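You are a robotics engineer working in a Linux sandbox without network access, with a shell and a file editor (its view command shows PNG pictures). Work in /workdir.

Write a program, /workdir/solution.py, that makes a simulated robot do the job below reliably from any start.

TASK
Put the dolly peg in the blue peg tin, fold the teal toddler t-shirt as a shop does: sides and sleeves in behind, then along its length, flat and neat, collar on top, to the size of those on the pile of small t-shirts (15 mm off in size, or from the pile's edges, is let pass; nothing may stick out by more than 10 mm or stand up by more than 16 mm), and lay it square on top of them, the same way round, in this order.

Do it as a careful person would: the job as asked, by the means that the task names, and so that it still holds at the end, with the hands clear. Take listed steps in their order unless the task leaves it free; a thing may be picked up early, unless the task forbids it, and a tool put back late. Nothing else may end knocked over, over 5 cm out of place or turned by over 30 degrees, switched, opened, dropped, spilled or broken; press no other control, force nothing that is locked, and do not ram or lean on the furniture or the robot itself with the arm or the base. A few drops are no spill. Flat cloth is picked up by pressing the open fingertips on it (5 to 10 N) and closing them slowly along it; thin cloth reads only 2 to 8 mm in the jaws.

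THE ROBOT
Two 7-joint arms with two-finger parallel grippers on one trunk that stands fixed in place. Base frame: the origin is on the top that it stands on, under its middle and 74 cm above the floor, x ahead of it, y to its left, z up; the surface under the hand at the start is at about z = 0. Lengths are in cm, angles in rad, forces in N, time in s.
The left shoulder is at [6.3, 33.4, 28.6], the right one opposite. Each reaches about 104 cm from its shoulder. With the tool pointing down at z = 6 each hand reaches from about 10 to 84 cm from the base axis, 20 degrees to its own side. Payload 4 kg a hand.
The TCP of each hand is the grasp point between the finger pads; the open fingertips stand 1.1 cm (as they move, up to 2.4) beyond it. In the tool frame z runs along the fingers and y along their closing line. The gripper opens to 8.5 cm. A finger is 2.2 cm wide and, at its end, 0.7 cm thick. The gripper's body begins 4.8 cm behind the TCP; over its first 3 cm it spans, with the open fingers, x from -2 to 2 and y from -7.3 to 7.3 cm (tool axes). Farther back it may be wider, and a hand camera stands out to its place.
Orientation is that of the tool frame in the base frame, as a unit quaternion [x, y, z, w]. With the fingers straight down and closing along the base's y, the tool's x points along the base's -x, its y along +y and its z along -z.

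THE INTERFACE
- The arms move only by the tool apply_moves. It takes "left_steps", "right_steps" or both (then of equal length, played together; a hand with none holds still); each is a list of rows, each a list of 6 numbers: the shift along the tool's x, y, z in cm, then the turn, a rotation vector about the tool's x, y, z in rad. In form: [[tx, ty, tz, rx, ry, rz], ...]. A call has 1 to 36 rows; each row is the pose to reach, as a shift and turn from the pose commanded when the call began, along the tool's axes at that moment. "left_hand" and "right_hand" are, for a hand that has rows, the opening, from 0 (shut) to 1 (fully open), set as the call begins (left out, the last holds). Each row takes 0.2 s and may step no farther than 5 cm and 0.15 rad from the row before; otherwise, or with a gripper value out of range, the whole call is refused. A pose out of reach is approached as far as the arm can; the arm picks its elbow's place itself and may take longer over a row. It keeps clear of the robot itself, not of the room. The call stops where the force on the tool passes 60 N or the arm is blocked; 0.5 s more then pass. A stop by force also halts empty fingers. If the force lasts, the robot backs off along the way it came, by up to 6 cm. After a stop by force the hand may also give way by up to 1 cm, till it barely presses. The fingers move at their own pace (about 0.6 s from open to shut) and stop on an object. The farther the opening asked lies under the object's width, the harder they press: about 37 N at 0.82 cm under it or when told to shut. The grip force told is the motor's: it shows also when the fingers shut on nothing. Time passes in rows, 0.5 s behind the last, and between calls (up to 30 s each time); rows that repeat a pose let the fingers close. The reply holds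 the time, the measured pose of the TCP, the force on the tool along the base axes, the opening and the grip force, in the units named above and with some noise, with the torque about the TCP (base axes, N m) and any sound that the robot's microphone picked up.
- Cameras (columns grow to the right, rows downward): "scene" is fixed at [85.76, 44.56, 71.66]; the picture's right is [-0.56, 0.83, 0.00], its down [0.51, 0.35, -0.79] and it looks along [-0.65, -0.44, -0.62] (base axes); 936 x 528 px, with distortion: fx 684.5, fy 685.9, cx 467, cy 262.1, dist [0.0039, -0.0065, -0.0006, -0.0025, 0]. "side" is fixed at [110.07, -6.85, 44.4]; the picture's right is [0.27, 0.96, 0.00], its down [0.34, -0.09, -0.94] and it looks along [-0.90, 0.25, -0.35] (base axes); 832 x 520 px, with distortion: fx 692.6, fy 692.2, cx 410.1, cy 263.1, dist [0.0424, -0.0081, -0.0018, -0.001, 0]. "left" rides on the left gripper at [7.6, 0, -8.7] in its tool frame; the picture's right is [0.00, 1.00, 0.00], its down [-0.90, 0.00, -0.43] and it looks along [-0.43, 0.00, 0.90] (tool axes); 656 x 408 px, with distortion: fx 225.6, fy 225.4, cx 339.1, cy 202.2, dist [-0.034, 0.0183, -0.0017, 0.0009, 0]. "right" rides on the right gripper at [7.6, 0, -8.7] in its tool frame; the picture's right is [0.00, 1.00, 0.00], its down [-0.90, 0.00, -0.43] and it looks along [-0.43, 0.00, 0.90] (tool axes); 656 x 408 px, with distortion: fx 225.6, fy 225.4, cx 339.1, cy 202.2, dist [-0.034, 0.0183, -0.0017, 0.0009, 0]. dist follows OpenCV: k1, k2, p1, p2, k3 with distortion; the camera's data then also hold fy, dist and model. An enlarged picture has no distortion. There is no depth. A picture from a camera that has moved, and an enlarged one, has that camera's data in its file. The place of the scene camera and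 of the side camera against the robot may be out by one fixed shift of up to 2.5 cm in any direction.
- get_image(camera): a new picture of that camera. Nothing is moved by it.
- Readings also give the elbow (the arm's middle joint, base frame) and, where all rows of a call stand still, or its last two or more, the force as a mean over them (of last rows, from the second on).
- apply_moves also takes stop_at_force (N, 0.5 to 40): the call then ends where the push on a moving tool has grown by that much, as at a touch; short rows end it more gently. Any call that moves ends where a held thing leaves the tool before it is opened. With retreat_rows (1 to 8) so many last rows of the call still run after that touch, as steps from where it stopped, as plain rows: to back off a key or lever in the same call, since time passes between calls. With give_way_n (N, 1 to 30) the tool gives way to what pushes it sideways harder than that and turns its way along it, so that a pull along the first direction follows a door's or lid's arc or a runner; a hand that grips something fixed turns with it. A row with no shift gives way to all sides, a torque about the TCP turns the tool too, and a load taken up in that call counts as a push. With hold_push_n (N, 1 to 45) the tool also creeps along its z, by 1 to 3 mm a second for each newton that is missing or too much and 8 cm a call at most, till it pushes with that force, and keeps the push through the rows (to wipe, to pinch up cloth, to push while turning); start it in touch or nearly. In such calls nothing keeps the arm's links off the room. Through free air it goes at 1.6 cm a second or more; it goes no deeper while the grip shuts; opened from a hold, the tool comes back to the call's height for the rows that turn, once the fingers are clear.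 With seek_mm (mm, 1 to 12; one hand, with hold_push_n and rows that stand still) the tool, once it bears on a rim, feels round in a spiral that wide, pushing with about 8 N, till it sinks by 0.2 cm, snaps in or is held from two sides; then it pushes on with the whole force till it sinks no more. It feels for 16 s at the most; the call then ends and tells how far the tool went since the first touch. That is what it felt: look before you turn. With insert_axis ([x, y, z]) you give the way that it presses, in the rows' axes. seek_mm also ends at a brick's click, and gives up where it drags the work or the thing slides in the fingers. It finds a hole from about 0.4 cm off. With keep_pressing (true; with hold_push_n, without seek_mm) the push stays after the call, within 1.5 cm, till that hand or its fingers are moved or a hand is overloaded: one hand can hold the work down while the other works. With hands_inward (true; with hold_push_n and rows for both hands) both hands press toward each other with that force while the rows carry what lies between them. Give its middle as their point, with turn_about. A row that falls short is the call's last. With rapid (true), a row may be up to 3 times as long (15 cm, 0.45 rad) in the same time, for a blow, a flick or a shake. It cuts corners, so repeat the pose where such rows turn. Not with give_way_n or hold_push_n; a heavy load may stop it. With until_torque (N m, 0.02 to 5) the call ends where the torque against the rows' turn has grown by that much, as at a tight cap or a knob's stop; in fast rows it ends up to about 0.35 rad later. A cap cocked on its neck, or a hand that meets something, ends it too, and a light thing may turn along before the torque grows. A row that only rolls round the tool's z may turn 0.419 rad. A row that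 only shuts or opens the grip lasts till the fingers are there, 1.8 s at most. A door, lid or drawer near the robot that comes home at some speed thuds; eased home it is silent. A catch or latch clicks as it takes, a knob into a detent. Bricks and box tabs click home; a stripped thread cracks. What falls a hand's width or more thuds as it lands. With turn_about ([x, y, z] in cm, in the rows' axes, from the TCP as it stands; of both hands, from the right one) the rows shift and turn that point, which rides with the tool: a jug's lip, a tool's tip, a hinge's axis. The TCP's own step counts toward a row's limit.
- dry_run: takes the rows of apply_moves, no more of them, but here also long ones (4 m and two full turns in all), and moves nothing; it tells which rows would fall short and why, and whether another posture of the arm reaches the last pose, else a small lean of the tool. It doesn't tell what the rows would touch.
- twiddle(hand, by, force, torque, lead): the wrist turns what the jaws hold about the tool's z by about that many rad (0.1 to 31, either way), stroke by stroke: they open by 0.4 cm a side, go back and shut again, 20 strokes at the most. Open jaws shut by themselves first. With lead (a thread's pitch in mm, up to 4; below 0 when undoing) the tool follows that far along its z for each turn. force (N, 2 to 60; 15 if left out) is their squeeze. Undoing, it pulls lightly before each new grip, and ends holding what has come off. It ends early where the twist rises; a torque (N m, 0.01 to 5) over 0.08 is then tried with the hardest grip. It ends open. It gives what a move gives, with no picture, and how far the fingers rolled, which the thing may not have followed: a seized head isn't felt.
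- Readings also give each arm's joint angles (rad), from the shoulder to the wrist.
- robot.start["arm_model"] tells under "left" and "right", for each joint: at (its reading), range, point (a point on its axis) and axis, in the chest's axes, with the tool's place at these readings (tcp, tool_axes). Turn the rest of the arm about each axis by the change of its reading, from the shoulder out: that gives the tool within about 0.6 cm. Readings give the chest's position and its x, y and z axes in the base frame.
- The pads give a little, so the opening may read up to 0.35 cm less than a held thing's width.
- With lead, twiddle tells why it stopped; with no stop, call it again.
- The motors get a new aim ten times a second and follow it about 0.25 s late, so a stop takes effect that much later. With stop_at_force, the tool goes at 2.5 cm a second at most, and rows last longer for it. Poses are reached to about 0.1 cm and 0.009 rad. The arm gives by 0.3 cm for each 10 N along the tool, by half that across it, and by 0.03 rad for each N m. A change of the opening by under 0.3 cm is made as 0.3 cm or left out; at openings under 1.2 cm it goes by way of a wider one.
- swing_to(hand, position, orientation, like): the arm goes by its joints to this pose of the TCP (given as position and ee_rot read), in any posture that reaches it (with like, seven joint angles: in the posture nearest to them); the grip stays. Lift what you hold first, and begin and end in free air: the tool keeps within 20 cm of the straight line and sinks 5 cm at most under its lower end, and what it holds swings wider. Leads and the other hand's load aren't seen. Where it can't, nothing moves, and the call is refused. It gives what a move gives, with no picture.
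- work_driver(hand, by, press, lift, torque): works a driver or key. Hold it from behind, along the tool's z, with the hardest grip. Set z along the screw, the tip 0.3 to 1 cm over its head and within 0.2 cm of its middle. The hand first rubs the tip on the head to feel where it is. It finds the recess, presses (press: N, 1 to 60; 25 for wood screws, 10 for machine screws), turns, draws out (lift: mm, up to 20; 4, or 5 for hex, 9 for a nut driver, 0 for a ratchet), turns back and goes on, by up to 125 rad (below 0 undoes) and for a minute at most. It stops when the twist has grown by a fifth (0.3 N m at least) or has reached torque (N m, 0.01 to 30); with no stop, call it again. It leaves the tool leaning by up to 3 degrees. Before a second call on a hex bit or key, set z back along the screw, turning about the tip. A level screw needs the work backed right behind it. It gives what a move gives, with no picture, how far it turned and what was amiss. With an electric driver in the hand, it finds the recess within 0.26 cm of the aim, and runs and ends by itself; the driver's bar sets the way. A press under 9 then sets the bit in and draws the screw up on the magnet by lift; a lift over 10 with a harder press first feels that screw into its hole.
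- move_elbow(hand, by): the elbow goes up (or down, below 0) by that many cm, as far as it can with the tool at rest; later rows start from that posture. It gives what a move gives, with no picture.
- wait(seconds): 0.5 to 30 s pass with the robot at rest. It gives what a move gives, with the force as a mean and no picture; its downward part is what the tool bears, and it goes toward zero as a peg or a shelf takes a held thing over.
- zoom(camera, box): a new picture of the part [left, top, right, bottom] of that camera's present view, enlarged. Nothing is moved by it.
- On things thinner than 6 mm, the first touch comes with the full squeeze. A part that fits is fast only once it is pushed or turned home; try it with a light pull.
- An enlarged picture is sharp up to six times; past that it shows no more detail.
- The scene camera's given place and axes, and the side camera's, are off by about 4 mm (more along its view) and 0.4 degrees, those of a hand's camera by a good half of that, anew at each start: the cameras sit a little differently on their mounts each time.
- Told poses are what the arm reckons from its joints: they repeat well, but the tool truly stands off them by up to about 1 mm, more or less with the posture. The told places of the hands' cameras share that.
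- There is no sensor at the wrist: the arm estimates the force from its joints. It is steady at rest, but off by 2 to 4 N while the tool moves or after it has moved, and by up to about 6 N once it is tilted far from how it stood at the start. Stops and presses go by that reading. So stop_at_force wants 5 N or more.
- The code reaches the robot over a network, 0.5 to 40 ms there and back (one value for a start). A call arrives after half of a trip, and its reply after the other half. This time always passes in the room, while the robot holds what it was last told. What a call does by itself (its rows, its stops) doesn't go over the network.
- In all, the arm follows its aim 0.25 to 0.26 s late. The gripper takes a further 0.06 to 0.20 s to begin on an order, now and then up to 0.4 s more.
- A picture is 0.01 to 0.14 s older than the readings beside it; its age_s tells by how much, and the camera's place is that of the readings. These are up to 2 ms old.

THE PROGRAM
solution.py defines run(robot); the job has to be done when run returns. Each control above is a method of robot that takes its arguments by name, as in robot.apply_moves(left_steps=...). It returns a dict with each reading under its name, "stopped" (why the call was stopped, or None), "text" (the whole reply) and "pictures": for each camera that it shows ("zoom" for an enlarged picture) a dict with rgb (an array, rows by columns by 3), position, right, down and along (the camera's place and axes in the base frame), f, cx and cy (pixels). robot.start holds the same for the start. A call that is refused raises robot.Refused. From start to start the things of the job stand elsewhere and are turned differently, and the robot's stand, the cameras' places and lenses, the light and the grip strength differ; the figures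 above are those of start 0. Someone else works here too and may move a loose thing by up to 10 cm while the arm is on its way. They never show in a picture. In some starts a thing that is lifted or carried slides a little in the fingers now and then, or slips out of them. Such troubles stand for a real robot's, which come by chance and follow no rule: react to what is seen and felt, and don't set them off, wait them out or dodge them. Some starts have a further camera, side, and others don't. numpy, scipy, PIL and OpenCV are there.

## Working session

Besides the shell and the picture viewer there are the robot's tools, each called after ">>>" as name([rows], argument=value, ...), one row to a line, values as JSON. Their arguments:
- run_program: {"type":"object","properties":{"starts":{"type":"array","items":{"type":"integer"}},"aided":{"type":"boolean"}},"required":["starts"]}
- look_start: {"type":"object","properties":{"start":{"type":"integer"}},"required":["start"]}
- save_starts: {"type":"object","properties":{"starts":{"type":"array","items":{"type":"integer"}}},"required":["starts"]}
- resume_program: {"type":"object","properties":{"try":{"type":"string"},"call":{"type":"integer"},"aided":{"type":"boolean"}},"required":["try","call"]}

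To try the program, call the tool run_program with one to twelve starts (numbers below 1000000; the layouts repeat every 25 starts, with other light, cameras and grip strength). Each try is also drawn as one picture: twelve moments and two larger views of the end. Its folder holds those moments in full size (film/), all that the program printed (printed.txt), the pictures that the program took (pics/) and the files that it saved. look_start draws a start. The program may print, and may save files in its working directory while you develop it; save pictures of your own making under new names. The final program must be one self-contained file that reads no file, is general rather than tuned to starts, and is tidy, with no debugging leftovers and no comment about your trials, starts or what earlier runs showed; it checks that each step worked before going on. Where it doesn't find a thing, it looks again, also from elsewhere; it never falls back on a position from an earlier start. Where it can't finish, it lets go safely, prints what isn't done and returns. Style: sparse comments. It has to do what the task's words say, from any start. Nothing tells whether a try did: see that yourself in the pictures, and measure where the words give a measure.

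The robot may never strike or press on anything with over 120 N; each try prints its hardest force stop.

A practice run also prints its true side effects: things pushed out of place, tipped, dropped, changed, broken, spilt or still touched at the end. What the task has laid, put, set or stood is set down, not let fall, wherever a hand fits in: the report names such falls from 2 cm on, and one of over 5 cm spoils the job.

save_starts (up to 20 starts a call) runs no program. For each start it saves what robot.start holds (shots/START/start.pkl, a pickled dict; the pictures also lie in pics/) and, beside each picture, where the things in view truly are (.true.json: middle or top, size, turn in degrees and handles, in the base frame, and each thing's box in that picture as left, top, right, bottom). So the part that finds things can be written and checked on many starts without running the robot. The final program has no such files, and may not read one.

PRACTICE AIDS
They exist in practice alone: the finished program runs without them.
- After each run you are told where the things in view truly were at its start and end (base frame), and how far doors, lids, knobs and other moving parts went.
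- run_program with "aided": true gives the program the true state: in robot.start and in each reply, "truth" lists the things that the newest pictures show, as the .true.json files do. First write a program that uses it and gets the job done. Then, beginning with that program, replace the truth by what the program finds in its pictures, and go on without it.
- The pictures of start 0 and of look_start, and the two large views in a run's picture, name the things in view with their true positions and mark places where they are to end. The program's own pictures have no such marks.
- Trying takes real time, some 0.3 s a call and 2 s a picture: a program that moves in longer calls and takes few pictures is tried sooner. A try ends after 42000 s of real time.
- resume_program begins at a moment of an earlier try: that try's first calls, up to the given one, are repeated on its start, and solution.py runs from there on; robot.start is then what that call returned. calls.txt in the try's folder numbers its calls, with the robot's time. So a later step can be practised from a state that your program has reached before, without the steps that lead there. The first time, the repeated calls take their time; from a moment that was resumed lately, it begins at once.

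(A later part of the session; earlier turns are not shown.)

>>> run_program(starts=[502,509,512,518,521,522,524,527,534,537,543,546], aided=true)

```text
start 502: the program ran to its end; ended at 236 s after 170 calls; force stops 0; side effects: none; picture: runs/036_start502/film.png
truly, at the start (base frame, cm): dolly peg middle [44.8, -16.9, 0.8], turned -115.0 degrees; peg tin top [59.0, -24.9, 0.4], turned -72.0 degrees; teal toddler t-shirt middle [37.8, -0.4, 2.3], its own corners (two of the hem, then the upper outer ends) [[28.7, -0.1, 0.2], [34.0, -7.5, 1.5], [41.0, -10.3, 1.1], [36.9, 10.3, 0.1]], the middle of its top edge [47.4, -6.3, 1.5], 24% lying open; folded red t-shirt middle [21.6, -17.6, 3.0], turned -91.0 degrees; folded cream t-shirt middle [22.2, -18.3, 1.0], turned -93.0 degrees; green tape gun middle [37.9, 44.2, 2.9], turned 5.0 degrees; blue peg tin middle [59.0, -24.9, 1.8], turned -72.0 degrees
truly, at the end (base frame, cm): dolly peg middle [44.8, -16.9, 0.8], turned -115.0 degrees; peg tin top [59.0, -24.9, 0.4], turned -72.0 degrees; teal toddler t-shirt middle [37.8, -0.4, 2.3], its own corners (two of the hem, then the upper outer ends) [[28.7, -0.1, 0.2], [34.0, -7.5, 1.5], [41.0, -10.3, 1.1], [36.9, 10.3, 0.1]], the middle of its top edge [47.4, -6.3, 1.5], 24% lying open; green tape gun middle [37.9, 44.2, 2.9], turned 5.0 degrees; brown carton right top flap middle [43.0, 63.0, 0.4], turned to -0.0 degrees (shut 90.0, open 0.0); brown carton back top flap middle [43.4, 66.5, 1.1], turned to 0.0 degrees (shut 90.0, open 0.0); brown carton right wall middle [34.5, 63.0, 0.4], turned to 2.0 degrees (shut 90.0, open 0.0); brown carton back wall middle [34.5, 66.5, 1.1], turned to 178.0 degrees (shut 90.0, open 0.0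); brown carton right bottom flap middle [26.0, 63.0, 0.4], turned to -0.0 degrees (shut 90.0, open 0.0); brown carton back bottom flap middle [25.6, 66.5, 1.1], turned to 0.0 degrees (shut 90.0, open 0.0); blue peg tin middle [59.0, -24.9, 1.8], turned -72.0 degrees; brown carton front top flap middle [43.4, 81.5, 0.2], turned to 0.0 degrees (shut 90.0, open 0.0); brown carton left top flap middle [43.0, 85.0, 0.8], turned to 0.0 degrees (shut 90.0, open 0.0)
truly, parts that move: brown carton right top flap turns from 90 (shut) to 0 (open) degrees: -0 at the start, -0 to -0 on the way, -0 at the end; brown carton back top flap turns from 90 (shut) to 0 (open) degrees: 0 at the start, 0 to 0 on the way, 0 at the end; brown carton back wall turns from 90 (shut) to 0 (open) degrees: 178 at the start, 178 to 178 on the way, 178 at the end; brown carton right bottom flap turns from 90 (shut) to 0 (open) degrees: -0 at the start, -0 to -0 on the way, -0 at the end; brown carton back bottom flap turns from 90 (shut) to 0 (open) degrees: 0 at the start, 0 to 0 on the way, 0 at the end; brown carton front top flap turns from 90 (shut) to 0 (open) degrees: 0 at the start, 0 to 0 on the way, 0 at the end; brown carton left top flap turns from 90 (shut) to 0 (open) degrees: 0 at the start, 0 to 0 on the way, 0 at the end; brown carton right wall turns from 90 (shut) to 0 (open) degrees: 2 at the start, 2 to 2 on the way, 2 at the end
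Not finished (the peg could not be put in the tin): the peg is not in the tin; the t-shirt is not neatly folded on the pile.

start 509: the program ran to its end; ended at 966 s after 407 calls; force stops 0; side effects: none; picture: runs/036_start509/film.png
truly, at the start (base frame, cm): dolly peg middle [37.0, -20.4, 0.8], turned -100.0 degrees; peg tin top [54.0, -18.1, 0.4], turned 110.0 degrees; teal toddler t-shirt middle [21.4, 3.5, 2.3], its own corners (two of the hem, then the upper outer ends) [[12.8, 0.7, 0.2], [20.3, -4.5, 1.5], [27.8, -4.7, 1.1], [17.0, 13.3, 0.1]], the middle of its top edge [32.4, 1.2, 1.5], 24% lying open; blue peg tin middle [54.0, -18.1, 1.8], turned 110.0 degrees; folded red t-shirt middle [18.7, -15.8, 3.0], turned -79.0 degrees; folded cream t-shirt middle [19.4, -16.0, 1.0], turned -82.0 degrees
truly, at the end (base frame, cm): dolly peg middle [53.5, -18.0, 1.2], turned -70.0 degrees; peg tin top [54.0, -18.1, 0.4], turned 110.0 degrees; teal toddler t-shirt middle [38.1, 6.1, 0.5], its own corners (two of the hem, then the upper outer ends) [[24.2, 25.7, 0.7], [16.1, -0.2, 0.5], [38.7, -17.6, 0.1], [55.3, 22.5, 1.6]], the middle of its top edge [48.7, 0.8, 0.2], 91% lying open; green tape gun middle [27.9, 44.2, 2.9], turned 5.0 degrees; brown carton right top flap middle [33.0, 63.0, 0.4], turned to -0.0 degrees (shut 90.0, open 0.0); brown carton back top flap middle [33.4, 66.5, 1.1], turned to 0.0 degrees (shut 90.0, open 0.0); brown carton right wall middle [24.5, 63.0, 0.4], turned to 2.0 degrees (shut 90.0, open 0.0); brown carton back wall middle [24.5, 66.5, 1.1], turned to 178.0 degrees (shut 90.0, open 0.0); brown carton right bottom flap middle [16.0, 63.0, 0.4], turned to -0.0 degrees (shut 90.0, open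 0.0); blue peg tin middle [54.0, -18.1, 1.8], turned 110.0 degrees; brown carton front top flap middle [33.4, 81.5, 0.2], turned to 0.0 degrees (shut 90.0, open 0.0); brown carton back bottom flap middle [15.6, 66.5, 1.1], turned to 0.0 degrees (shut 90.0, open 0.0)
truly, parts that move: brown carton right top flap turns from 90 (shut) to 0 (open) degrees: -0 at the start, -0 to -0 on the way, -0 at the end; brown carton back top flap turns from 90 (shut) to 0 (open) degrees: 0 at the start, 0 to 0 on the way, 0 at the end; brown carton right wall turns from 90 (shut) to 0 (open) degrees: 2 at the start, 2 to 2 on the way, 2 at the end; brown carton back wall turns from 90 (shut) to 0 (open) degrees: 178 at the start, 178 to 178 on the way, 178 at the end; brown carton right bottom flap turns from 90 (shut) to 0 (open) degrees: -0 at the start, -0 to -0 on the way, -0 at the end; brown carton front top flap turns from 90 (shut) to 0 (open) degrees: 0 at the start, 0 to 0 on the way, 0 at the end; brown carton back bottom flap turns from 90 (shut) to 0 (open) degrees: 0 at the start, 0 to 0 on the way, 0 at the end
Not finished (dev limit): the t-shirt is not neatly folded on the pile.

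start 512: the program ran to its end; ended at 263 s after 161 calls; force stops 0; side effects: none; picture: runs/036_start512/film.png
truly, at the start (base frame, cm): dolly peg middle [47.3, -39.7, 0.8], turned -67.0 degrees; peg tin top [59.9, -29.5, 0.4], turned -115.0 degrees; teal toddler t-shirt middle [38.8, -4.7, 2.3], its own corners (two of the hem, then the upper outer ends) [[30.9, -9.2, 0.2], [39.3, -12.7, 1.5], [46.7, -11.5, 1.1], [32.5, 4.0, 0.1]], the middle of its top edge [50.1, -4.8, 1.5], 24% lying open; blue peg tin middle [59.9, -29.5, 1.8], turned -115.0 degrees; folded red t-shirt middle [29.1, -31.1, 3.0], turned -59.0 degrees; folded cream t-shirt middle [29.8, -31.5, 1.0], turned -61.0 degrees
truly, at the end (base frame, cm): dolly peg middle [47.3, -39.7, 0.8], turned -67.0 degrees; peg tin top [59.9, -29.5, 0.4], turned -115.0 degrees; teal toddler t-shirt middle [38.8, -4.7, 2.3], its own corners (two of the hem, then the upper outer ends) [[30.9, -9.2, 0.2], [39.3, -12.7, 1.5], [46.7, -11.5, 1.1], [32.5, 4.0, 0.1]], the middle of its top edge [50.1, -4.8, 1.5], 24% lying open; brown carton back top flap middle [43.4, 56.5, 1.1], turned to 0.0 degrees (shut 90.0, open 0.0); brown carton right top flap middle [43.0, 53.0, 0.4], turned to -0.0 degrees (shut 90.0, open 0.0); brown carton back wall middle [34.5, 56.5, 1.1], turned to 178.0 degrees (shut 90.0, open 0.0); brown carton right wall middle [34.5, 53.0, 0.4], turned to 2.0 degrees (shut 90.0, open 0.0); green tape gun middle [37.9, 34.2, 2.9], turned 5.0 degrees; brown carton right bottom flap middle [26.0, 53.0, 0.4], turned to -0.0 degrees (shut 90.0, open 0.0); brown carton back bottom flap middle [25.6, 56.5, 1.1], turned to 0.0 degrees (shut 90.0, open 0.0); brown carton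 front top flap middle [43.4, 71.5, 0.2], turned to 0.0 degrees (shut 90.0, open 0.0); folded red t-shirt middle [29.1, -31.1, 3.0], turned -59.0 degrees; brown carton left top flap middle [43.0, 75.0, 0.8], turned to 0.0 degrees (shut 90.0, open 0.0); folded cream t-shirt middle [29.8, -31.5, 1.0], turned -61.0 degrees; blue peg tin middle [59.9, -29.5, 1.8], turned -115.0 degrees; brown carton left wall middle [34.5, 75.0, 0.8], turned to 2.0 degrees (shut 90.0, open 0.0)
truly, parts that move: brown carton back top flap turns from 90 (shut) to 0 (open) degrees: 0 at the start, 0 to 0 on the way, 0 at the end; brown carton right top flap turns from 90 (shut) to 0 (open) degrees: -0 at the start, -0 to -0 on the way, -0 at the end; brown carton back wall turns from 90 (shut) to 0 (open) degrees: 178 at the start, 178 to 178 on the way, 178 at the end; brown carton right wall turns from 90 (shut) to 0 (open) degrees: 2 at the start, 2 to 2 on the way, 2 at the end; brown carton right bottom flap turns from 90 (shut) to 0 (open) degrees: -0 at the start, -0 to -0 on the way, -0 at the end; brown carton back bottom flap turns from 90 (shut) to 0 (open) degrees: 0 at the start, 0 to 0 on the way, 0 at the end; brown carton front top flap turns from 90 (shut) to 0 (open) degrees: 0 at the start, 0 to 0 on the way, 0 at the end; brown carton left top flap turns from 90 (shut) to 0 (open) degrees: 0 at the start, 0 to 0 on the way, 0 at the end
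Not finished (the peg could not be put in the tin): the peg is not in the tin; the t-shirt is not neatly folded on the pile.

start 518: the program ran to its end; ended at 196 s after 122 calls; force stops 0; side effects: none; picture: runs/036_start518/film.png
truly, at the start (base frame, cm): dolly peg middle [42.1, -27.7, 0.8], turned -107.0 degrees; peg tin top [60.9, -19.9, 0.4], turned 65.0 degrees; teal toddler t-shirt middle [41.7, 5.1, 2.3], its own corners (two of the hem, then the upper outer ends) [[32.8, 3.5, 0.2], [39.5, -2.7, 1.5], [46.9, -4.0, 1.1], [38.7, 15.4, 0.1]], the middle of its top edge [52.3, 1.3, 1.5], 24% lying open; blue peg tin middle [60.9, -19.9, 1.8], turned 65.0 degrees; folded red t-shirt middle [25.2, -23.6, 3.0], turned -109.0 degrees; folded cream t-shirt middle [25.3, -24.5, 1.0], turned -111.0 degrees; green tape gun middle [37.9, 44.2, 2.9], turned 5.0 degrees
truly, at the end (base frame, cm): dolly peg middle [42.1, -27.7, 0.8], turned -107.0 degrees; peg tin top [60.9, -19.9, 0.4], turned 65.0 degrees; teal toddler t-shirt middle [41.7, 5.1, 2.3], its own corners (two of the hem, then the upper outer ends) [[32.8, 3.5, 0.2], [39.5, -2.7, 1.5], [46.9, -4.0, 1.1], [38.7, 15.4, 0.1]], the middle of its top edge [52.3, 1.3, 1.5], 24% lying open; green tape gun middle [37.9, 44.2, 2.9], turned 5.0 degrees; brown carton right top flap middle [43.0, 63.0, 0.4], turned to -0.0 degrees (shut 90.0, open 0.0); brown carton back top flap middle [43.4, 66.5, 1.1], turned to 0.0 degrees (shut 90.0, open 0.0); brown carton right wall middle [34.5, 63.0, 0.4], turned to 2.0 degrees (shut 90.0, open 0.0); brown carton back wall middle [34.5, 66.5, 1.1], turned to 178.0 degrees (shut 90.0, open 0.0); brown carton right bottom flap middle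 [26.0, 63.0, 0.4], turned to -0.0 degrees (shut 90.0, open 0.0); brown carton back bottom flap middle [25.6, 66.5, 1.1], turned to 0.0 degrees (shut 90.0, open 0.0); brown carton front top flap middle [43.4, 81.5, 0.2], turned to 0.0 degrees (shut 90.0, open 0.0); folded red t-shirt middle [25.2, -23.6, 3.0], turned -109.0 degrees; folded cream t-shirt middle [25.3, -24.5, 1.0], turned -111.0 degrees; brown carton left top flap middle [43.0, 85.0, 0.8], turned to 0.0 degrees (shut 90.0, open 0.0); blue peg tin middle [60.9, -19.9, 1.8], turned 65.0 degrees
truly, parts that move: brown carton right top flap turns from 90 (shut) to 0 (open) degrees: -0 at the start, -0 to -0 on the way, -0 at the end; brown carton back top flap turns from 90 (shut) to 0 (open) degrees: 0 at the start, 0 to 0 on the way, 0 at the end; brown carton right wall turns from 90 (shut) to 0 (open) degrees: 2 at the start, 2 to 2 on the way, 2 at the end; brown carton back wall turns from 90 (shut) to 0 (open) degrees: 178 at the start, 178 to 178 on the way, 178 at the end; brown carton right bottom flap turns from 90 (shut) to 0 (open) degrees: -0 at the start, -0 to -0 on the way, -0 at the end; brown carton back bottom flap turns from 90 (shut) to 0 (open) degrees: 0 at the start, 0 to 0 on the way, 0 at the end; brown carton front top flap turns from 90 (shut) to 0 (open) degrees: 0 at the start, 0 to 0 on the way, 0 at the end; brown carton left top flap turns from 90 (shut) to 0 (open) degrees: 0 at the start, 0 to 0 on the way, 0 at the end
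Not finished (the peg could not be put in the tin): the peg is not in the tin; the t-shirt is not neatly folded on the pile.

start 521: the program ran to its end; ended at 912 s after 397 calls; force stops 0; side effects: none; picture: runs/036_start521/film.png
truly, at the start (base frame, cm): dolly peg middle [40.4, -29.4, 0.8], turned -100.0 degrees; peg tin top [53.4, -24.9, 0.4], turned -126.0 degrees; teal toddler t-shirt middle [25.6, -4.5, 2.3], its own corners (two of the hem, then the upper outer ends) [[18.2, -9.8, 0.2], [27.0, -12.5, 1.5], [34.2, -10.5, 1.1], [18.4, 3.4, 0.1]], the middle of its top edge [36.8, -3.4, 1.5], 24% lying open; blue peg tin middle [53.4, -24.9, 1.8], turned -126.0 degrees; folded red t-shirt middle [24.7, -25.3, 3.0], turned -101.0 degrees; folded cream t-shirt middle [24.9, -26.1, 1.0], turned -104.0 degrees
truly, at the end (base frame, cm): dolly peg middle [53.3, -25.2, 1.2], turned -125.0 degrees; peg tin top [53.4, -24.9, 0.4], turned -126.0 degrees; teal toddler t-shirt middle [38.3, 3.0, 0.4], its own corners (two of the hem, then the upper outer ends) [[41.0, -19.7, 0.6], [25.4, -7.7, 0.2], [22.1, 21.1, 0.9], [61.9, 2.4, 0.9]], the middle of its top edge [45.5, 18.5, 0.2], 95% lying open; brown carton right top flap middle [38.0, 58.0, 0.4], turned to -0.0 degrees (shut 90.0, open 0.0); green tape gun middle [32.9, 39.2, 2.9], turned 5.0 degrees; brown carton back top flap middle [38.4, 61.5, 1.1], turned to 0.0 degrees (shut 90.0, open 0.0); brown carton right wall middle [29.5, 58.0, 0.4], turned to 2.0 degrees (shut 90.0, open 0.0); brown carton back wall middle [29.5, 61.5, 1.1], turned to 178.0 degrees (shut 90.0, open 0.0); brown carton right bottom flap middle [21.0, 58.0, 0.4], turned to -0.0 degrees (shut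 90.0, open 0.0); blue peg tin middle [53.4, -24.9, 1.8], turned -126.0 degrees; brown carton back bottom flap middle [20.6, 61.5, 1.1], turned to 0.0 degrees (shut 90.0, open 0.0); brown carton front top flap middle [38.4, 76.5, 0.2], turned to 0.0 degrees (shut 90.0, open 0.0); brown carton left top flap middle [38.0, 80.0, 0.8], turned to 0.0 degrees (shut 90.0, open 0.0); folded red t-shirt middle [24.7, -25.3, 3.0], turned -101.0 degrees; folded cream t-shirt middle [24.9, -26.1, 1.0], turned -104.0 degrees; brown carton left wall middle [29.5, 80.0, 0.8], turned to 2.0 degrees (shut 90.0, open 0.0)
truly, parts that move: brown carton right top flap turns from 90 (shut) to 0 (open) degrees: -0 at the start, -0 to -0 on the way, -0 at the end; brown carton back top flap turns from 90 (shut) to 0 (open) degrees: 0 at the start, 0 to 0 on the way, 0 at the end; brown carton right wall turns from 90 (shut) to 0 (open) degrees: 2 at the start, 2 to 2 on the way, 2 at the end; brown carton back wall turns from 90 (shut) to 0 (open) degrees: 178 at the start, 178 to 178 on the way, 178 at the end; brown carton right bottom flap turns from 90 (shut) to 0 (open) degrees: -0 at the start, -0 to -0 on the way, -0 at the end; brown carton back bottom flap turns from 90 (shut) to 0 (open) degrees: 0 at the start, 0 to 0 on the way, 0 at the end; brown carton front top flap turns from 90 (shut) to 0 (open) degrees: 0 at the start, 0 to 0 on the way, 0 at the end; brown carton left top flap turns from 90 (shut) to 0 (open) degrees: 0 at the start, 0 to 0 on the way, 0 at the end
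Not finished (dev limit): the t-shirt is not neatly folded on the pile.

start 522: the program ran to its end; ended at 1031 s after 469 calls; force stops 0; side effects: none; picture: runs/036_start522/film.png
truly, at the start (base frame, cm): dolly peg middle [45.1, -41.7, 0.8], turned -78.0 degrees; peg tin top [48.9, -27.7, 0.4], turned -93.0 degrees; teal toddler t-shirt middle [34.9, -8.0, 2.3], its own corners (two of the hem, then the upper outer ends) [[26.0, -10.0, 0.2], [33.0, -15.9, 1.5], [40.4, -16.8, 1.1], [31.4, 2.1, 0.1]], the middle of its top edge [45.6, -11.4, 1.5], 24% lying open; folded red t-shirt middle [25.8, -36.1, 3.0], turned -94.0 degrees; folded cream t-shirt middle [26.3, -36.8, 1.0], turned -96.0 degrees; blue peg tin middle [48.9, -27.7, 1.8], turned -93.0 degrees
truly, at the end (base frame, cm): dolly peg middle [49.2, -27.2, 1.2], turned -93.0 degrees; peg tin top [49.3, -27.4, 0.4], turned -93.0 degrees; teal toddler t-shirt middle [34.2, 0.3, 0.4], its own corners (two of the hem, then the upper outer ends) [[25.1, -21.7, 1.2], [12.8, -0.6, 1.9], [29.7, 22.3, 2.2], [54.2, -13.2, 0.1]], the middle of its top edge [48.7, 10.1, 0.2], 97% lying open; brown carton back top flap middle [38.4, 56.5, 1.1], turned to 0.0 degrees (shut 90.0, open 0.0); brown carton right top flap middle [38.0, 53.0, 0.4], turned to -0.0 degrees (shut 90.0, open 0.0); green tape gun middle [32.9, 34.2, 2.9], turned 5.0 degrees; brown carton back wall middle [29.5, 56.5, 1.1], turned to 178.0 degrees (shut 90.0, open 0.0); brown carton right wall middle [29.5, 53.0, 0.4], turned to 2.0 degrees (shut 90.0, open 0.0); brown carton front top flap middle [38.4, 71.5, 0.2], turned to 0.0 degrees (shut 90.0, open 0.0); brown carton left top flap middle [38.0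, 75.0, 0.8], turned to 0.0 degrees (shut 90.0, open 0.0); brown carton right bottom flap middle [21.0, 53.0, 0.4], turned to -0.0 degrees (shut 90.0, open 0.0); brown carton back bottom flap middle [20.6, 56.5, 1.1], turned to 0.0 degrees (shut 90.0, open 0.0); blue peg tin middle [49.3, -27.4, 1.8], turned -93.0 degrees; brown carton left wall middle [29.5, 75.0, 0.8], turned to 2.0 degrees (shut 90.0, open 0.0); folded red t-shirt middle [25.8, -36.1, 3.0], turned -94.0 degrees; folded cream t-shirt middle [26.3, -36.8, 1.0], turned -96.0 degrees
truly, parts that move: brown carton back top flap turns from 90 (shut) to 0 (open) degrees: 0 at the start, 0 to 0 on the way, 0 at the end; brown carton right top flap turns from 90 (shut) to 0 (open) degrees: -0 at the start, -0 to -0 on the way, -0 at the end; brown carton back wall turns from 90 (shut) to 0 (open) degrees: 178 at the start, 178 to 178 on the way, 178 at the end; brown carton right wall turns from 90 (shut) to 0 (open) degrees: 2 at the start, 2 to 2 on the way, 2 at the end; brown carton left top flap turns from 90 (shut) to 0 (open) degrees: 0 at the start, 0 to 0 on the way, 0 at the end; brown carton right bottom flap turns from 90 (shut) to 0 (open) degrees: -0 at the start, -0 to -0 on the way, -0 at the end; brown carton back bottom flap turns from 90 (shut) to 0 (open) degrees: 0 at the start, 0 to 0 on the way, 0 at the end; brown carton left wall turns from 90 (shut) to 0 (open) degrees: 2 at the start, 2 to 2 on the way, 2 at the end
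Not finished (dev limit): the t-shirt is not neatly folded on the pile.

start 524: the program ran to its end; ended at 294 s after 205 calls; force stops 0; side effects: none; picture: runs/036_start524/film.png
truly, at the start (base frame, cm): dolly peg middle [46.0, -41.2, 0.8], turned -105.0 degrees; peg tin top [57.6, -29.2, 0.4], turned -126.0 degrees; teal toddler t-shirt middle [38.6, -4.1, 2.3], its own corners (two of the hem, then the upper outer ends) [[29.5, -3.7, 0.2], [34.8, -11.2, 1.5], [41.8, -14.0, 1.1], [37.8, 6.7, 0.1]], the middle of its top edge [48.1, -10.0, 1.5], 24% lying open; folded red t-shirt middle [28.3, -29.4, 3.0], turned -61.0 degrees; folded cream t-shirt middle [29.0, -29.6, 1.0], turned -64.0 degrees; blue peg tin middle [57.6, -29.2, 1.8], turned -126.0 degrees
truly, at the end (base frame, cm): dolly peg middle [46.0, -41.2, 0.8], turned -105.0 degrees; peg tin top [57.6, -29.2, 0.4], turned -126.0 degrees; teal toddler t-shirt middle [38.6, -4.1, 2.3], its own corners (two of the hem, then the upper outer ends) [[29.5, -3.7, 0.2], [34.8, -11.2, 1.5], [41.8, -14.0, 1.1], [37.8, 6.7, 0.1]], the middle of its top edge [48.1, -10.0, 1.5], 24% lying open; brown carton back top flap middle [43.4, 56.5, 1.1], turned to 0.0 degrees (shut 90.0, open 0.0); brown carton right top flap middle [43.0, 53.0, 0.4], turned to -0.0 degrees (shut 90.0, open 0.0); brown carton back wall middle [34.5, 56.5, 1.1], turned to 178.0 degrees (shut 90.0, open 0.0); brown carton right wall middle [34.5, 53.0, 0.4], turned to 2.0 degrees (shut 90.0, open 0.0); green tape gun middle [37.9, 34.2, 2.9], turned 5.0 degrees; brown carton right bottom flap middle [26.0, 53.0, 0.4], turned to -0.0 degrees (shut 90.0, open 0.0); brown carton back bottom flap middle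 [25.6, 56.5, 1.1], turned to 0.0 degrees (shut 90.0, open 0.0); brown carton front top flap middle [43.4, 71.5, 0.2], turned to 0.0 degrees (shut 90.0, open 0.0); brown carton left top flap middle [43.0, 75.0, 0.8], turned to 0.0 degrees (shut 90.0, open 0.0); blue peg tin middle [57.6, -29.2, 1.8], turned -126.0 degrees; folded red t-shirt middle [28.3, -29.4, 3.0], turned -61.0 degrees; brown carton left wall middle [34.5, 75.0, 0.8], turned to 2.0 degrees (shut 90.0, open 0.0); folded cream t-shirt middle [29.0, -29.6, 1.0], turned -64.0 degrees
truly, parts that move: brown carton back top flap turns from 90 (shut) to 0 (open) degrees: 0 at the start, 0 to 0 on the way, 0 at the end; brown carton right top flap turns from 90 (shut) to 0 (open) degrees: -0 at the start, -0 to -0 on the way, -0 at the end; brown carton back wall turns from 90 (shut) to 0 (open) degrees: 178 at the start, 178 to 178 on the way, 178 at the end; brown carton right wall turns from 90 (shut) to 0 (open) degrees: 2 at the start, 2 to 2 on the way, 2 at the end; brown carton right bottom flap turns from 90 (shut) to 0 (open) degrees: -0 at the start, -0 to -0 on the way, -0 at the end; brown carton back bottom flap turns from 90 (shut) to 0 (open) degrees: 0 at the start, 0 to 0 on the way, 0 at the end; brown carton front top flap turns from 90 (shut) to 0 (open) degrees: 0 at the start, 0 to 0 on the way, 0 at the end; brown carton left top flap turns from 90 (shut) to 0 (open) degrees: 0 at the start, 0 to 0 on the way, 0 at the end
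Not finished (the peg could not be put in the tin): the peg is not in the tin; the t-shirt is not neatly folded on the pile.

start 527: the program ran to its end; ended at 234 s after 170 calls; force stops 0; side effects: none; picture: runs/036_start527/film.png
truly, at the start (base frame, cm): dolly peg middle [44.8, -16.9, 0.8], turned -115.0 degrees; peg tin top [59.0, -24.9, 0.4], turned -72.0 degrees; teal toddler t-shirt middle [37.8, -0.4, 2.3], its own corners (two of the hem, then the upper outer ends) [[28.7, -0.1, 0.2], [34.0, -7.5, 1.5], [41.0, -10.3, 1.1], [36.9, 10.3, 0.1]], the middle of its top edge [47.4, -6.3, 1.5], 24% lying open; folded red t-shirt middle [21.6, -17.6, 3.0], turned -91.0 degrees; folded cream t-shirt middle [22.2, -18.3, 1.0], turned -93.0 degrees; blue peg tin middle [59.0, -24.9, 1.8], turned -72.0 degrees
truly, at the end (base frame, cm): dolly peg middle [44.8, -16.9, 0.8], turned -115.0 degrees; peg tin top [59.0, -24.9, 0.4], turned -72.0 degrees; teal toddler t-shirt middle [37.8, -0.4, 2.3], its own corners (two of the hem, then the upper outer ends) [[28.7, -0.1, 0.2], [34.0, -7.5, 1.5], [41.0, -10.3, 1.1], [36.9, 10.3, 0.1]], the middle of its top edge [47.4, -6.3, 1.5], 24% lying open; green tape gun middle [37.9, 44.2, 2.9], turned 5.0 degrees; brown carton right top flap middle [43.0, 63.0, 0.4], turned to -0.0 degrees (shut 90.0, open 0.0); brown carton back top flap middle [43.4, 66.5, 1.1], turned to 0.0 degrees (shut 90.0, open 0.0); brown carton right wall middle [34.5, 63.0, 0.4], turned to 2.0 degrees (shut 90.0, open 0.0); brown carton back wall middle [34.5, 66.5, 1.1], turned to 178.0 degrees (shut 90.0, open 0.0); brown carton right bottom flap middle [26.0, 63.0, 0.4], turned to -0.0 degrees (shut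 90.0, open 0.0); brown carton back bottom flap middle [25.6, 66.5, 1.1], turned to 0.0 degrees (shut 90.0, open 0.0); blue peg tin middle [59.0, -24.9, 1.8], turned -72.0 degrees; brown carton front top flap middle [43.4, 81.5, 0.2], turned to 0.0 degrees (shut 90.0, open 0.0); brown carton left top flap middle [43.0, 85.0, 0.8], turned to 0.0 degrees (shut 90.0, open 0.0)
truly, parts that move: brown carton right top flap turns from 90 (shut) to 0 (open) degrees: -0 at the start, -0 to -0 on the way, -0 at the end; brown carton back top flap turns from 90 (shut) to 0 (open) degrees: 0 at the start, 0 to 0 on the way, 0 at the end; brown carton right wall turns from 90 (shut) to 0 (open) degrees: 2 at the start, 2 to 2 on the way, 2 at the end; brown carton back wall turns from 90 (shut) to 0 (open) degrees: 178 at the start, 178 to 178 on the way, 178 at the end; brown carton right bottom flap turns from 90 (shut) to 0 (open) degrees: -0 at the start, -0 to -0 on the way, -0 at the end; brown carton back bottom flap turns from 90 (shut) to 0 (open) degrees: 0 at the start, 0 to 0 on the way, 0 at the end; brown carton front top flap turns from 90 (shut) to 0 (open) degrees: 0 at the start, 0 to 0 on the way, 0 at the end; brown carton left top flap turns from 90 (shut) to 0 (open) degrees: 0 at the start, 0 to 0 on the way, 0 at the end
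Not finished (the peg could not be put in the tin): the peg is not in the tin; the t-shirt is not neatly folded on the pile.

start 534: the program ran to its end; ended at 886 s after 385 calls; force stops 0; side effects: none; picture: runs/036_start534/film.png
truly, at the start (base frame, cm): dolly peg middle [37.0, -20.4, 0.8], turned -100.0 degrees; peg tin top [54.0, -18.1, 0.4], turned 110.0 degrees; teal toddler t-shirt middle [21.4, 3.5, 2.3], its own corners (two of the hem, then the upper outer ends) [[12.8, 0.7, 0.2], [20.3, -4.5, 1.5], [27.8, -4.7, 1.1], [17.0, 13.3, 0.1]], the middle of its top edge [32.4, 1.2, 1.5], 24% lying open; folded red t-shirt middle [18.7, -15.8, 3.0], turned -79.0 degrees; blue peg tin middle [54.0, -18.1, 1.8], turned 110.0 degrees; folded cream t-shirt middle [19.4, -16.0, 1.0], turned -82.0 degrees
truly, at the end (base frame, cm): dolly peg middle [57.4, -16.8, 1.2], turned -80.0 degrees; peg tin top [54.5, -16.9, 0.4], turned 100.0 degrees; teal toddler t-shirt middle [38.6, 9.8, 0.4], its own corners (two of the hem, then the upper outer ends) [[47.5, 31.7, 0.8], [58.6, 9.8, 0.7], [42.5, -14.4, 0.2], [20.7, 24.2, 1.3]], the middle of its top edge [24.2, 0.7, 0.2], 97% lying open; green tape gun middle [27.9, 44.2, 2.9], turned 5.0 degrees; brown carton right top flap middle [33.0, 63.0, 0.4], turned to -0.0 degrees (shut 90.0, open 0.0); brown carton back top flap middle [33.4, 66.5, 1.1], turned to 0.0 degrees (shut 90.0, open 0.0); brown carton right wall middle [24.5, 63.0, 0.4], turned to 2.0 degrees (shut 90.0, open 0.0); brown carton back wall middle [24.5, 66.5, 1.1], turned to 178.0 degrees (shut 90.0, open 0.0); brown carton right bottom flap middle [16.0, 63.0, 0.4], turned to -0.0 degrees (shut 90.0, open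 0.0); brown carton front top flap middle [33.4, 81.5, 0.2], turned to 0.0 degrees (shut 90.0, open 0.0); brown carton back bottom flap middle [15.6, 66.5, 1.1], turned to 0.0 degrees (shut 90.0, open 0.0); blue peg tin middle [54.5, -16.9, 1.8], turned 100.0 degrees
truly, parts that move: brown carton right top flap turns from 90 (shut) to 0 (open) degrees: -0 at the start, -0 to -0 on the way, -0 at the end; brown carton back top flap turns from 90 (shut) to 0 (open) degrees: 0 at the start, 0 to 0 on the way, 0 at the end; brown carton right wall turns from 90 (shut) to 0 (open) degrees: 2 at the start, 2 to 2 on the way, 2 at the end; brown carton back wall turns from 90 (shut) to 0 (open) degrees: 178 at the start, 178 to 178 on the way, 178 at the end; brown carton right bottom flap turns from 90 (shut) to 0 (open) degrees: -0 at the start, -0 to -0 on the way, -0 at the end; brown carton front top flap turns from 90 (shut) to 0 (open) degrees: 0 at the start, 0 to 0 on the way, 0 at the end; brown carton back bottom flap turns from 90 (shut) to 0 (open) degrees: 0 at the start, 0 to 0 on the way, 0 at the end
Not finished (dev limit): the t-shirt is not neatly folded on the pile.

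start 537: the program ran to its end; ended at 318 s after 238 calls; force stops 0; side effects: none; picture: runs/036_start537/film.png
truly, at the start (base frame, cm): dolly peg middle [47.3, -39.7, 0.8], turned -67.0 degrees; peg tin top [59.9, -29.5, 0.4], turned -115.0 degrees; teal toddler t-shirt middle [38.8, -4.7, 2.3], its own corners (two of the hem, then the upper outer ends) [[30.9, -9.2, 0.2], [39.3, -12.7, 1.5], [46.7, -11.5, 1.1], [32.5, 4.0, 0.1]], the middle of its top edge [50.1, -4.8, 1.5], 24% lying open; blue peg tin middle [59.9, -29.5, 1.8], turned -115.0 degrees; folded red t-shirt middle [29.1, -31.1, 3.0], turned -59.0 degrees; folded cream t-shirt middle [29.8, -31.5, 1.0], turned -61.0 degrees
truly, at the end (base frame, cm): dolly peg middle [47.3, -39.7, 0.8], turned -67.0 degrees; peg tin top [59.9, -29.5, 0.4], turned -115.0 degrees; teal toddler t-shirt middle [38.8, -4.7, 2.3], its own corners (two of the hem, then the upper outer ends) [[30.9, -9.2, 0.2], [39.3, -12.7, 1.5], [46.7, -11.5, 1.1], [32.5, 4.0, 0.1]], the middle of its top edge [50.1, -4.8, 1.5], 24% lying open; brown carton back top flap middle [43.4, 56.5, 1.1], turned to 0.0 degrees (shut 90.0, open 0.0); brown carton right top flap middle [43.0, 53.0, 0.4], turned to -0.0 degrees (shut 90.0, open 0.0); brown carton back wall middle [34.5, 56.5, 1.1], turned to 178.0 degrees (shut 90.0, open 0.0); brown carton right wall middle [34.5, 53.0, 0.4], turned to 2.0 degrees (shut 90.0, open 0.0); green tape gun middle [37.9, 34.2, 2.9], turned 5.0 degrees; brown carton right bottom flap middle [26.0, 53.0, 0.4], turned to -0.0 degrees (shut 90.0, open 0.0); brown carton back bottom flap middle [25.6, 56.5, 1.1], turned to 0.0 degrees (shut 90.0, open 0.0); brown carton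 front top flap middle [43.4, 71.5, 0.2], turned to 0.0 degrees (shut 90.0, open 0.0); folded red t-shirt middle [29.1, -31.1, 3.0], turned -59.0 degrees; brown carton left top flap middle [43.0, 75.0, 0.8], turned to 0.0 degrees (shut 90.0, open 0.0); folded cream t-shirt middle [29.8, -31.5, 1.0], turned -61.0 degrees; blue peg tin middle [59.9, -29.5, 1.8], turned -115.0 degrees; brown carton left wall middle [34.5, 75.0, 0.8], turned to 2.0 degrees (shut 90.0, open 0.0)
truly, parts that move: brown carton back top flap turns from 90 (shut) to 0 (open) degrees: 0 at the start, 0 to 0 on the way, 0 at the end; brown carton right top flap turns from 90 (shut) to 0 (open) degrees: -0 at the start, -0 to -0 on the way, -0 at the end; brown carton back wall turns from 90 (shut) to 0 (open) degrees: 178 at the start, 178 to 178 on the way, 178 at the end; brown carton right wall turns from 90 (shut) to 0 (open) degrees: 2 at the start, 2 to 2 on the way, 2 at the end; brown carton right bottom flap turns from 90 (shut) to 0 (open) degrees: -0 at the start, -0 to -0 on the way, -0 at the end; brown carton back bottom flap turns from 90 (shut) to 0 (open) degrees: 0 at the start, 0 to 0 on the way, 0 at the end; brown carton front top flap turns from 90 (shut) to 0 (open) degrees: 0 at the start, 0 to 0 on the way, 0 at the end; brown carton left top flap turns from 90 (shut) to 0 (open) degrees: 0 at the start, 0 to 0 on the way, 0 at the end
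Not finished (the peg could not be put in the tin): the peg is not in the tin; the t-shirt is not neatly folded on the pile.

start 543: the program ran to its end; ended at 234 s after 170 calls; force stops 0; side effects: none; picture: runs/036_start543/film.png
truly, at the start (base frame, cm): dolly peg middle [42.1, -27.7, 0.8], turned -107.0 degrees; peg tin top [60.9, -19.9, 0.4], turned 65.0 degrees; teal toddler t-shirt middle [41.7, 5.1, 2.3], its own corners (two of the hem, then the upper outer ends) [[32.8, 3.5, 0.2], [39.5, -2.7, 1.5], [46.9, -4.0, 1.1], [38.7, 15.4, 0.1]], the middle of its top edge [52.3, 1.3, 1.5], 24% lying open; folded red t-shirt middle [25.2, -23.6, 3.0], turned -109.0 degrees; blue peg tin middle [60.9, -19.9, 1.8], turned 65.0 degrees; folded cream t-shirt middle [25.3, -24.5, 1.0], turned -111.0 degrees; green tape gun middle [37.9, 44.2, 2.9], turned 5.0 degrees
truly, at the end (base frame, cm): dolly peg middle [42.1, -27.7, 0.8], turned -107.0 degrees; peg tin top [60.9, -19.9, 0.4], turned 65.0 degrees; teal toddler t-shirt middle [41.7, 5.1, 2.3], its own corners (two of the hem, then the upper outer ends) [[32.8, 3.5, 0.2], [39.5, -2.7, 1.5], [46.9, -4.0, 1.1], [38.7, 15.4, 0.1]], the middle of its top edge [52.3, 1.3, 1.5], 24% lying open; green tape gun middle [37.9, 44.2, 2.9], turned 5.0 degrees; brown carton right top flap middle [43.0, 63.0, 0.4], turned to -0.0 degrees (shut 90.0, open 0.0); brown carton back top flap middle [43.4, 66.5, 1.1], turned to 0.0 degrees (shut 90.0, open 0.0); brown carton right wall middle [34.5, 63.0, 0.4], turned to 2.0 degrees (shut 90.0, open 0.0); brown carton back wall middle [34.5, 66.5, 1.1], turned to 178.0 degrees (shut 90.0, open 0.0); brown carton right bottom flap middle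 [26.0, 63.0, 0.4], turned to -0.0 degrees (shut 90.0, open 0.0); brown carton back bottom flap middle [25.6, 66.5, 1.1], turned to 0.0 degrees (shut 90.0, open 0.0); brown carton front top flap middle [43.4, 81.5, 0.2], turned to 0.0 degrees (shut 90.0, open 0.0); folded red t-shirt middle [25.2, -23.6, 3.0], turned -109.0 degrees; folded cream t-shirt middle [25.3, -24.5, 1.0], turned -111.0 degrees; brown carton left top flap middle [43.0, 85.0, 0.8], turned to 0.0 degrees (shut 90.0, open 0.0); blue peg tin middle [60.9, -19.9, 1.8], turned 65.0 degrees
truly, parts that move: brown carton right top flap turns from 90 (shut) to 0 (open) degrees: -0 at the start, -0 to -0 on the way, -0 at the end; brown carton back top flap turns from 90 (shut) to 0 (open) degrees: 0 at the start, 0 to 0 on the way, 0 at the end; brown carton right wall turns from 90 (shut) to 0 (open) degrees: 2 at the start, 2 to 2 on the way, 2 at the end; brown carton back wall turns from 90 (shut) to 0 (open) degrees: 178 at the start, 178 to 178 on the way, 178 at the end; brown carton right bottom flap turns from 90 (shut) to 0 (open) degrees: -0 at the start, -0 to -0 on the way, -0 at the end; brown carton back bottom flap turns from 90 (shut) to 0 (open) degrees: 0 at the start, 0 to 0 on the way, 0 at the end; brown carton front top flap turns from 90 (shut) to 0 (open) degrees: 0 at the start, 0 to 0 on the way, 0 at the end; brown carton left top flap turns from 90 (shut) to 0 (open) degrees: 0 at the start, 0 to 0 on the way, 0 at the end
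Not finished (the peg could not be put in the tin): the peg is not in the tin; the t-shirt is not neatly folded on the pile.

start 546: the program ran to its end; ended at 880 s after 391 calls; force stops 0; side effects: none; picture: runs/036_start546/film.png
truly, at the start (base frame, cm): dolly peg middle [40.4, -29.4, 0.8], turned -100.0 degrees; peg tin top [53.4, -24.9, 0.4], turned -126.0 degrees; teal toddler t-shirt middle [25.6, -4.5, 2.3], its own corners (two of the hem, then the upper outer ends) [[18.2, -9.8, 0.2], [27.0, -12.5, 1.5], [34.2, -10.5, 1.1], [18.4, 3.4, 0.1]], the middle of its top edge [36.8, -3.4, 1.5], 24% lying open; blue peg tin middle [53.4, -24.9, 1.8], turned -126.0 degrees; folded red t-shirt middle [24.7, -25.3, 3.0], turned -101.0 degrees; folded cream t-shirt middle [24.9, -26.1, 1.0], turned -104.0 degrees
truly, at the end (base frame, cm): dolly peg middle [53.2, -25.2, 1.2], turned -126.0 degrees; peg tin top [53.4, -24.9, 0.4], turned -126.0 degrees; teal toddler t-shirt middle [37.8, 1.8, 0.5], its own corners (two of the hem, then the upper outer ends) [[61.3, 4.9, 1.0], [43.9, 23.7, 0.2], [15.2, 11.7, 0.3], [44.1, -20.8, 1.2]], the middle of its top edge [28.4, -7.7, 0.2], 92% lying open; green tape gun middle [32.9, 39.2, 2.9], turned 5.0 degrees; brown carton right top flap middle [38.0, 58.0, 0.4], turned to -0.0 degrees (shut 90.0, open 0.0); brown carton back top flap middle [38.4, 61.5, 1.1], turned to 0.0 degrees (shut 90.0, open 0.0); brown carton right wall middle [29.5, 58.0, 0.4], turned to 2.0 degrees (shut 90.0, open 0.0); brown carton back wall middle [29.5, 61.5, 1.1], turned to 178.0 degrees (shut 90.0, open 0.0); brown carton right bottom flap middle [21.0, 58.0, 0.4], turned to -0.0 degrees (shut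 90.0, open 0.0); blue peg tin middle [53.4, -24.9, 1.8], turned -126.0 degrees; brown carton back bottom flap middle [20.6, 61.5, 1.1], turned to 0.0 degrees (shut 90.0, open 0.0); brown carton front top flap middle [38.4, 76.5, 0.2], turned to 0.0 degrees (shut 90.0, open 0.0); brown carton left top flap middle [38.0, 80.0, 0.8], turned to 0.0 degrees (shut 90.0, open 0.0); folded red t-shirt middle [24.7, -25.3, 3.0], turned -101.0 degrees; folded cream t-shirt middle [24.9, -26.1, 1.0], turned -104.0 degrees; brown carton left wall middle [29.5, 80.0, 0.8], turned to 2.0 degrees (shut 90.0, open 0.0)
truly, parts that move: brown carton right top flap turns from 90 (shut) to 0 (open) degrees: -0 at the start, -0 to -0 on the way, -0 at the end; brown carton back top flap turns from 90 (shut) to 0 (open) degrees: 0 at the start, 0 to 0 on the way, 0 at the end; brown carton right wall turns from 90 (shut) to 0 (open) degrees: 2 at the start, 2 to 2 on the way, 2 at the end; brown carton back wall turns from 90 (shut) to 0 (open) degrees: 178 at the start, 178 to 178 on the way, 178 at the end; brown carton right bottom flap turns from 90 (shut) to 0 (open) degrees: -0 at the start, -0 to -0 on the way, -0 at the end; brown carton back bottom flap turns from 90 (shut) to 0 (open) degrees: 0 at the start, 0 to 0 on the way, 0 at the end; brown carton front top flap turns from 90 (shut) to 0 (open) degrees: 0 at the start, 0 to 0 on the way, 0 at the end; brown carton left top flap turns from 90 (shut) to 0 (open) degrees: 0 at the start, 0 to 0 on the way, 0 at the end
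Not finished (dev limit): the t-shirt is not neatly folded on the pile.
```

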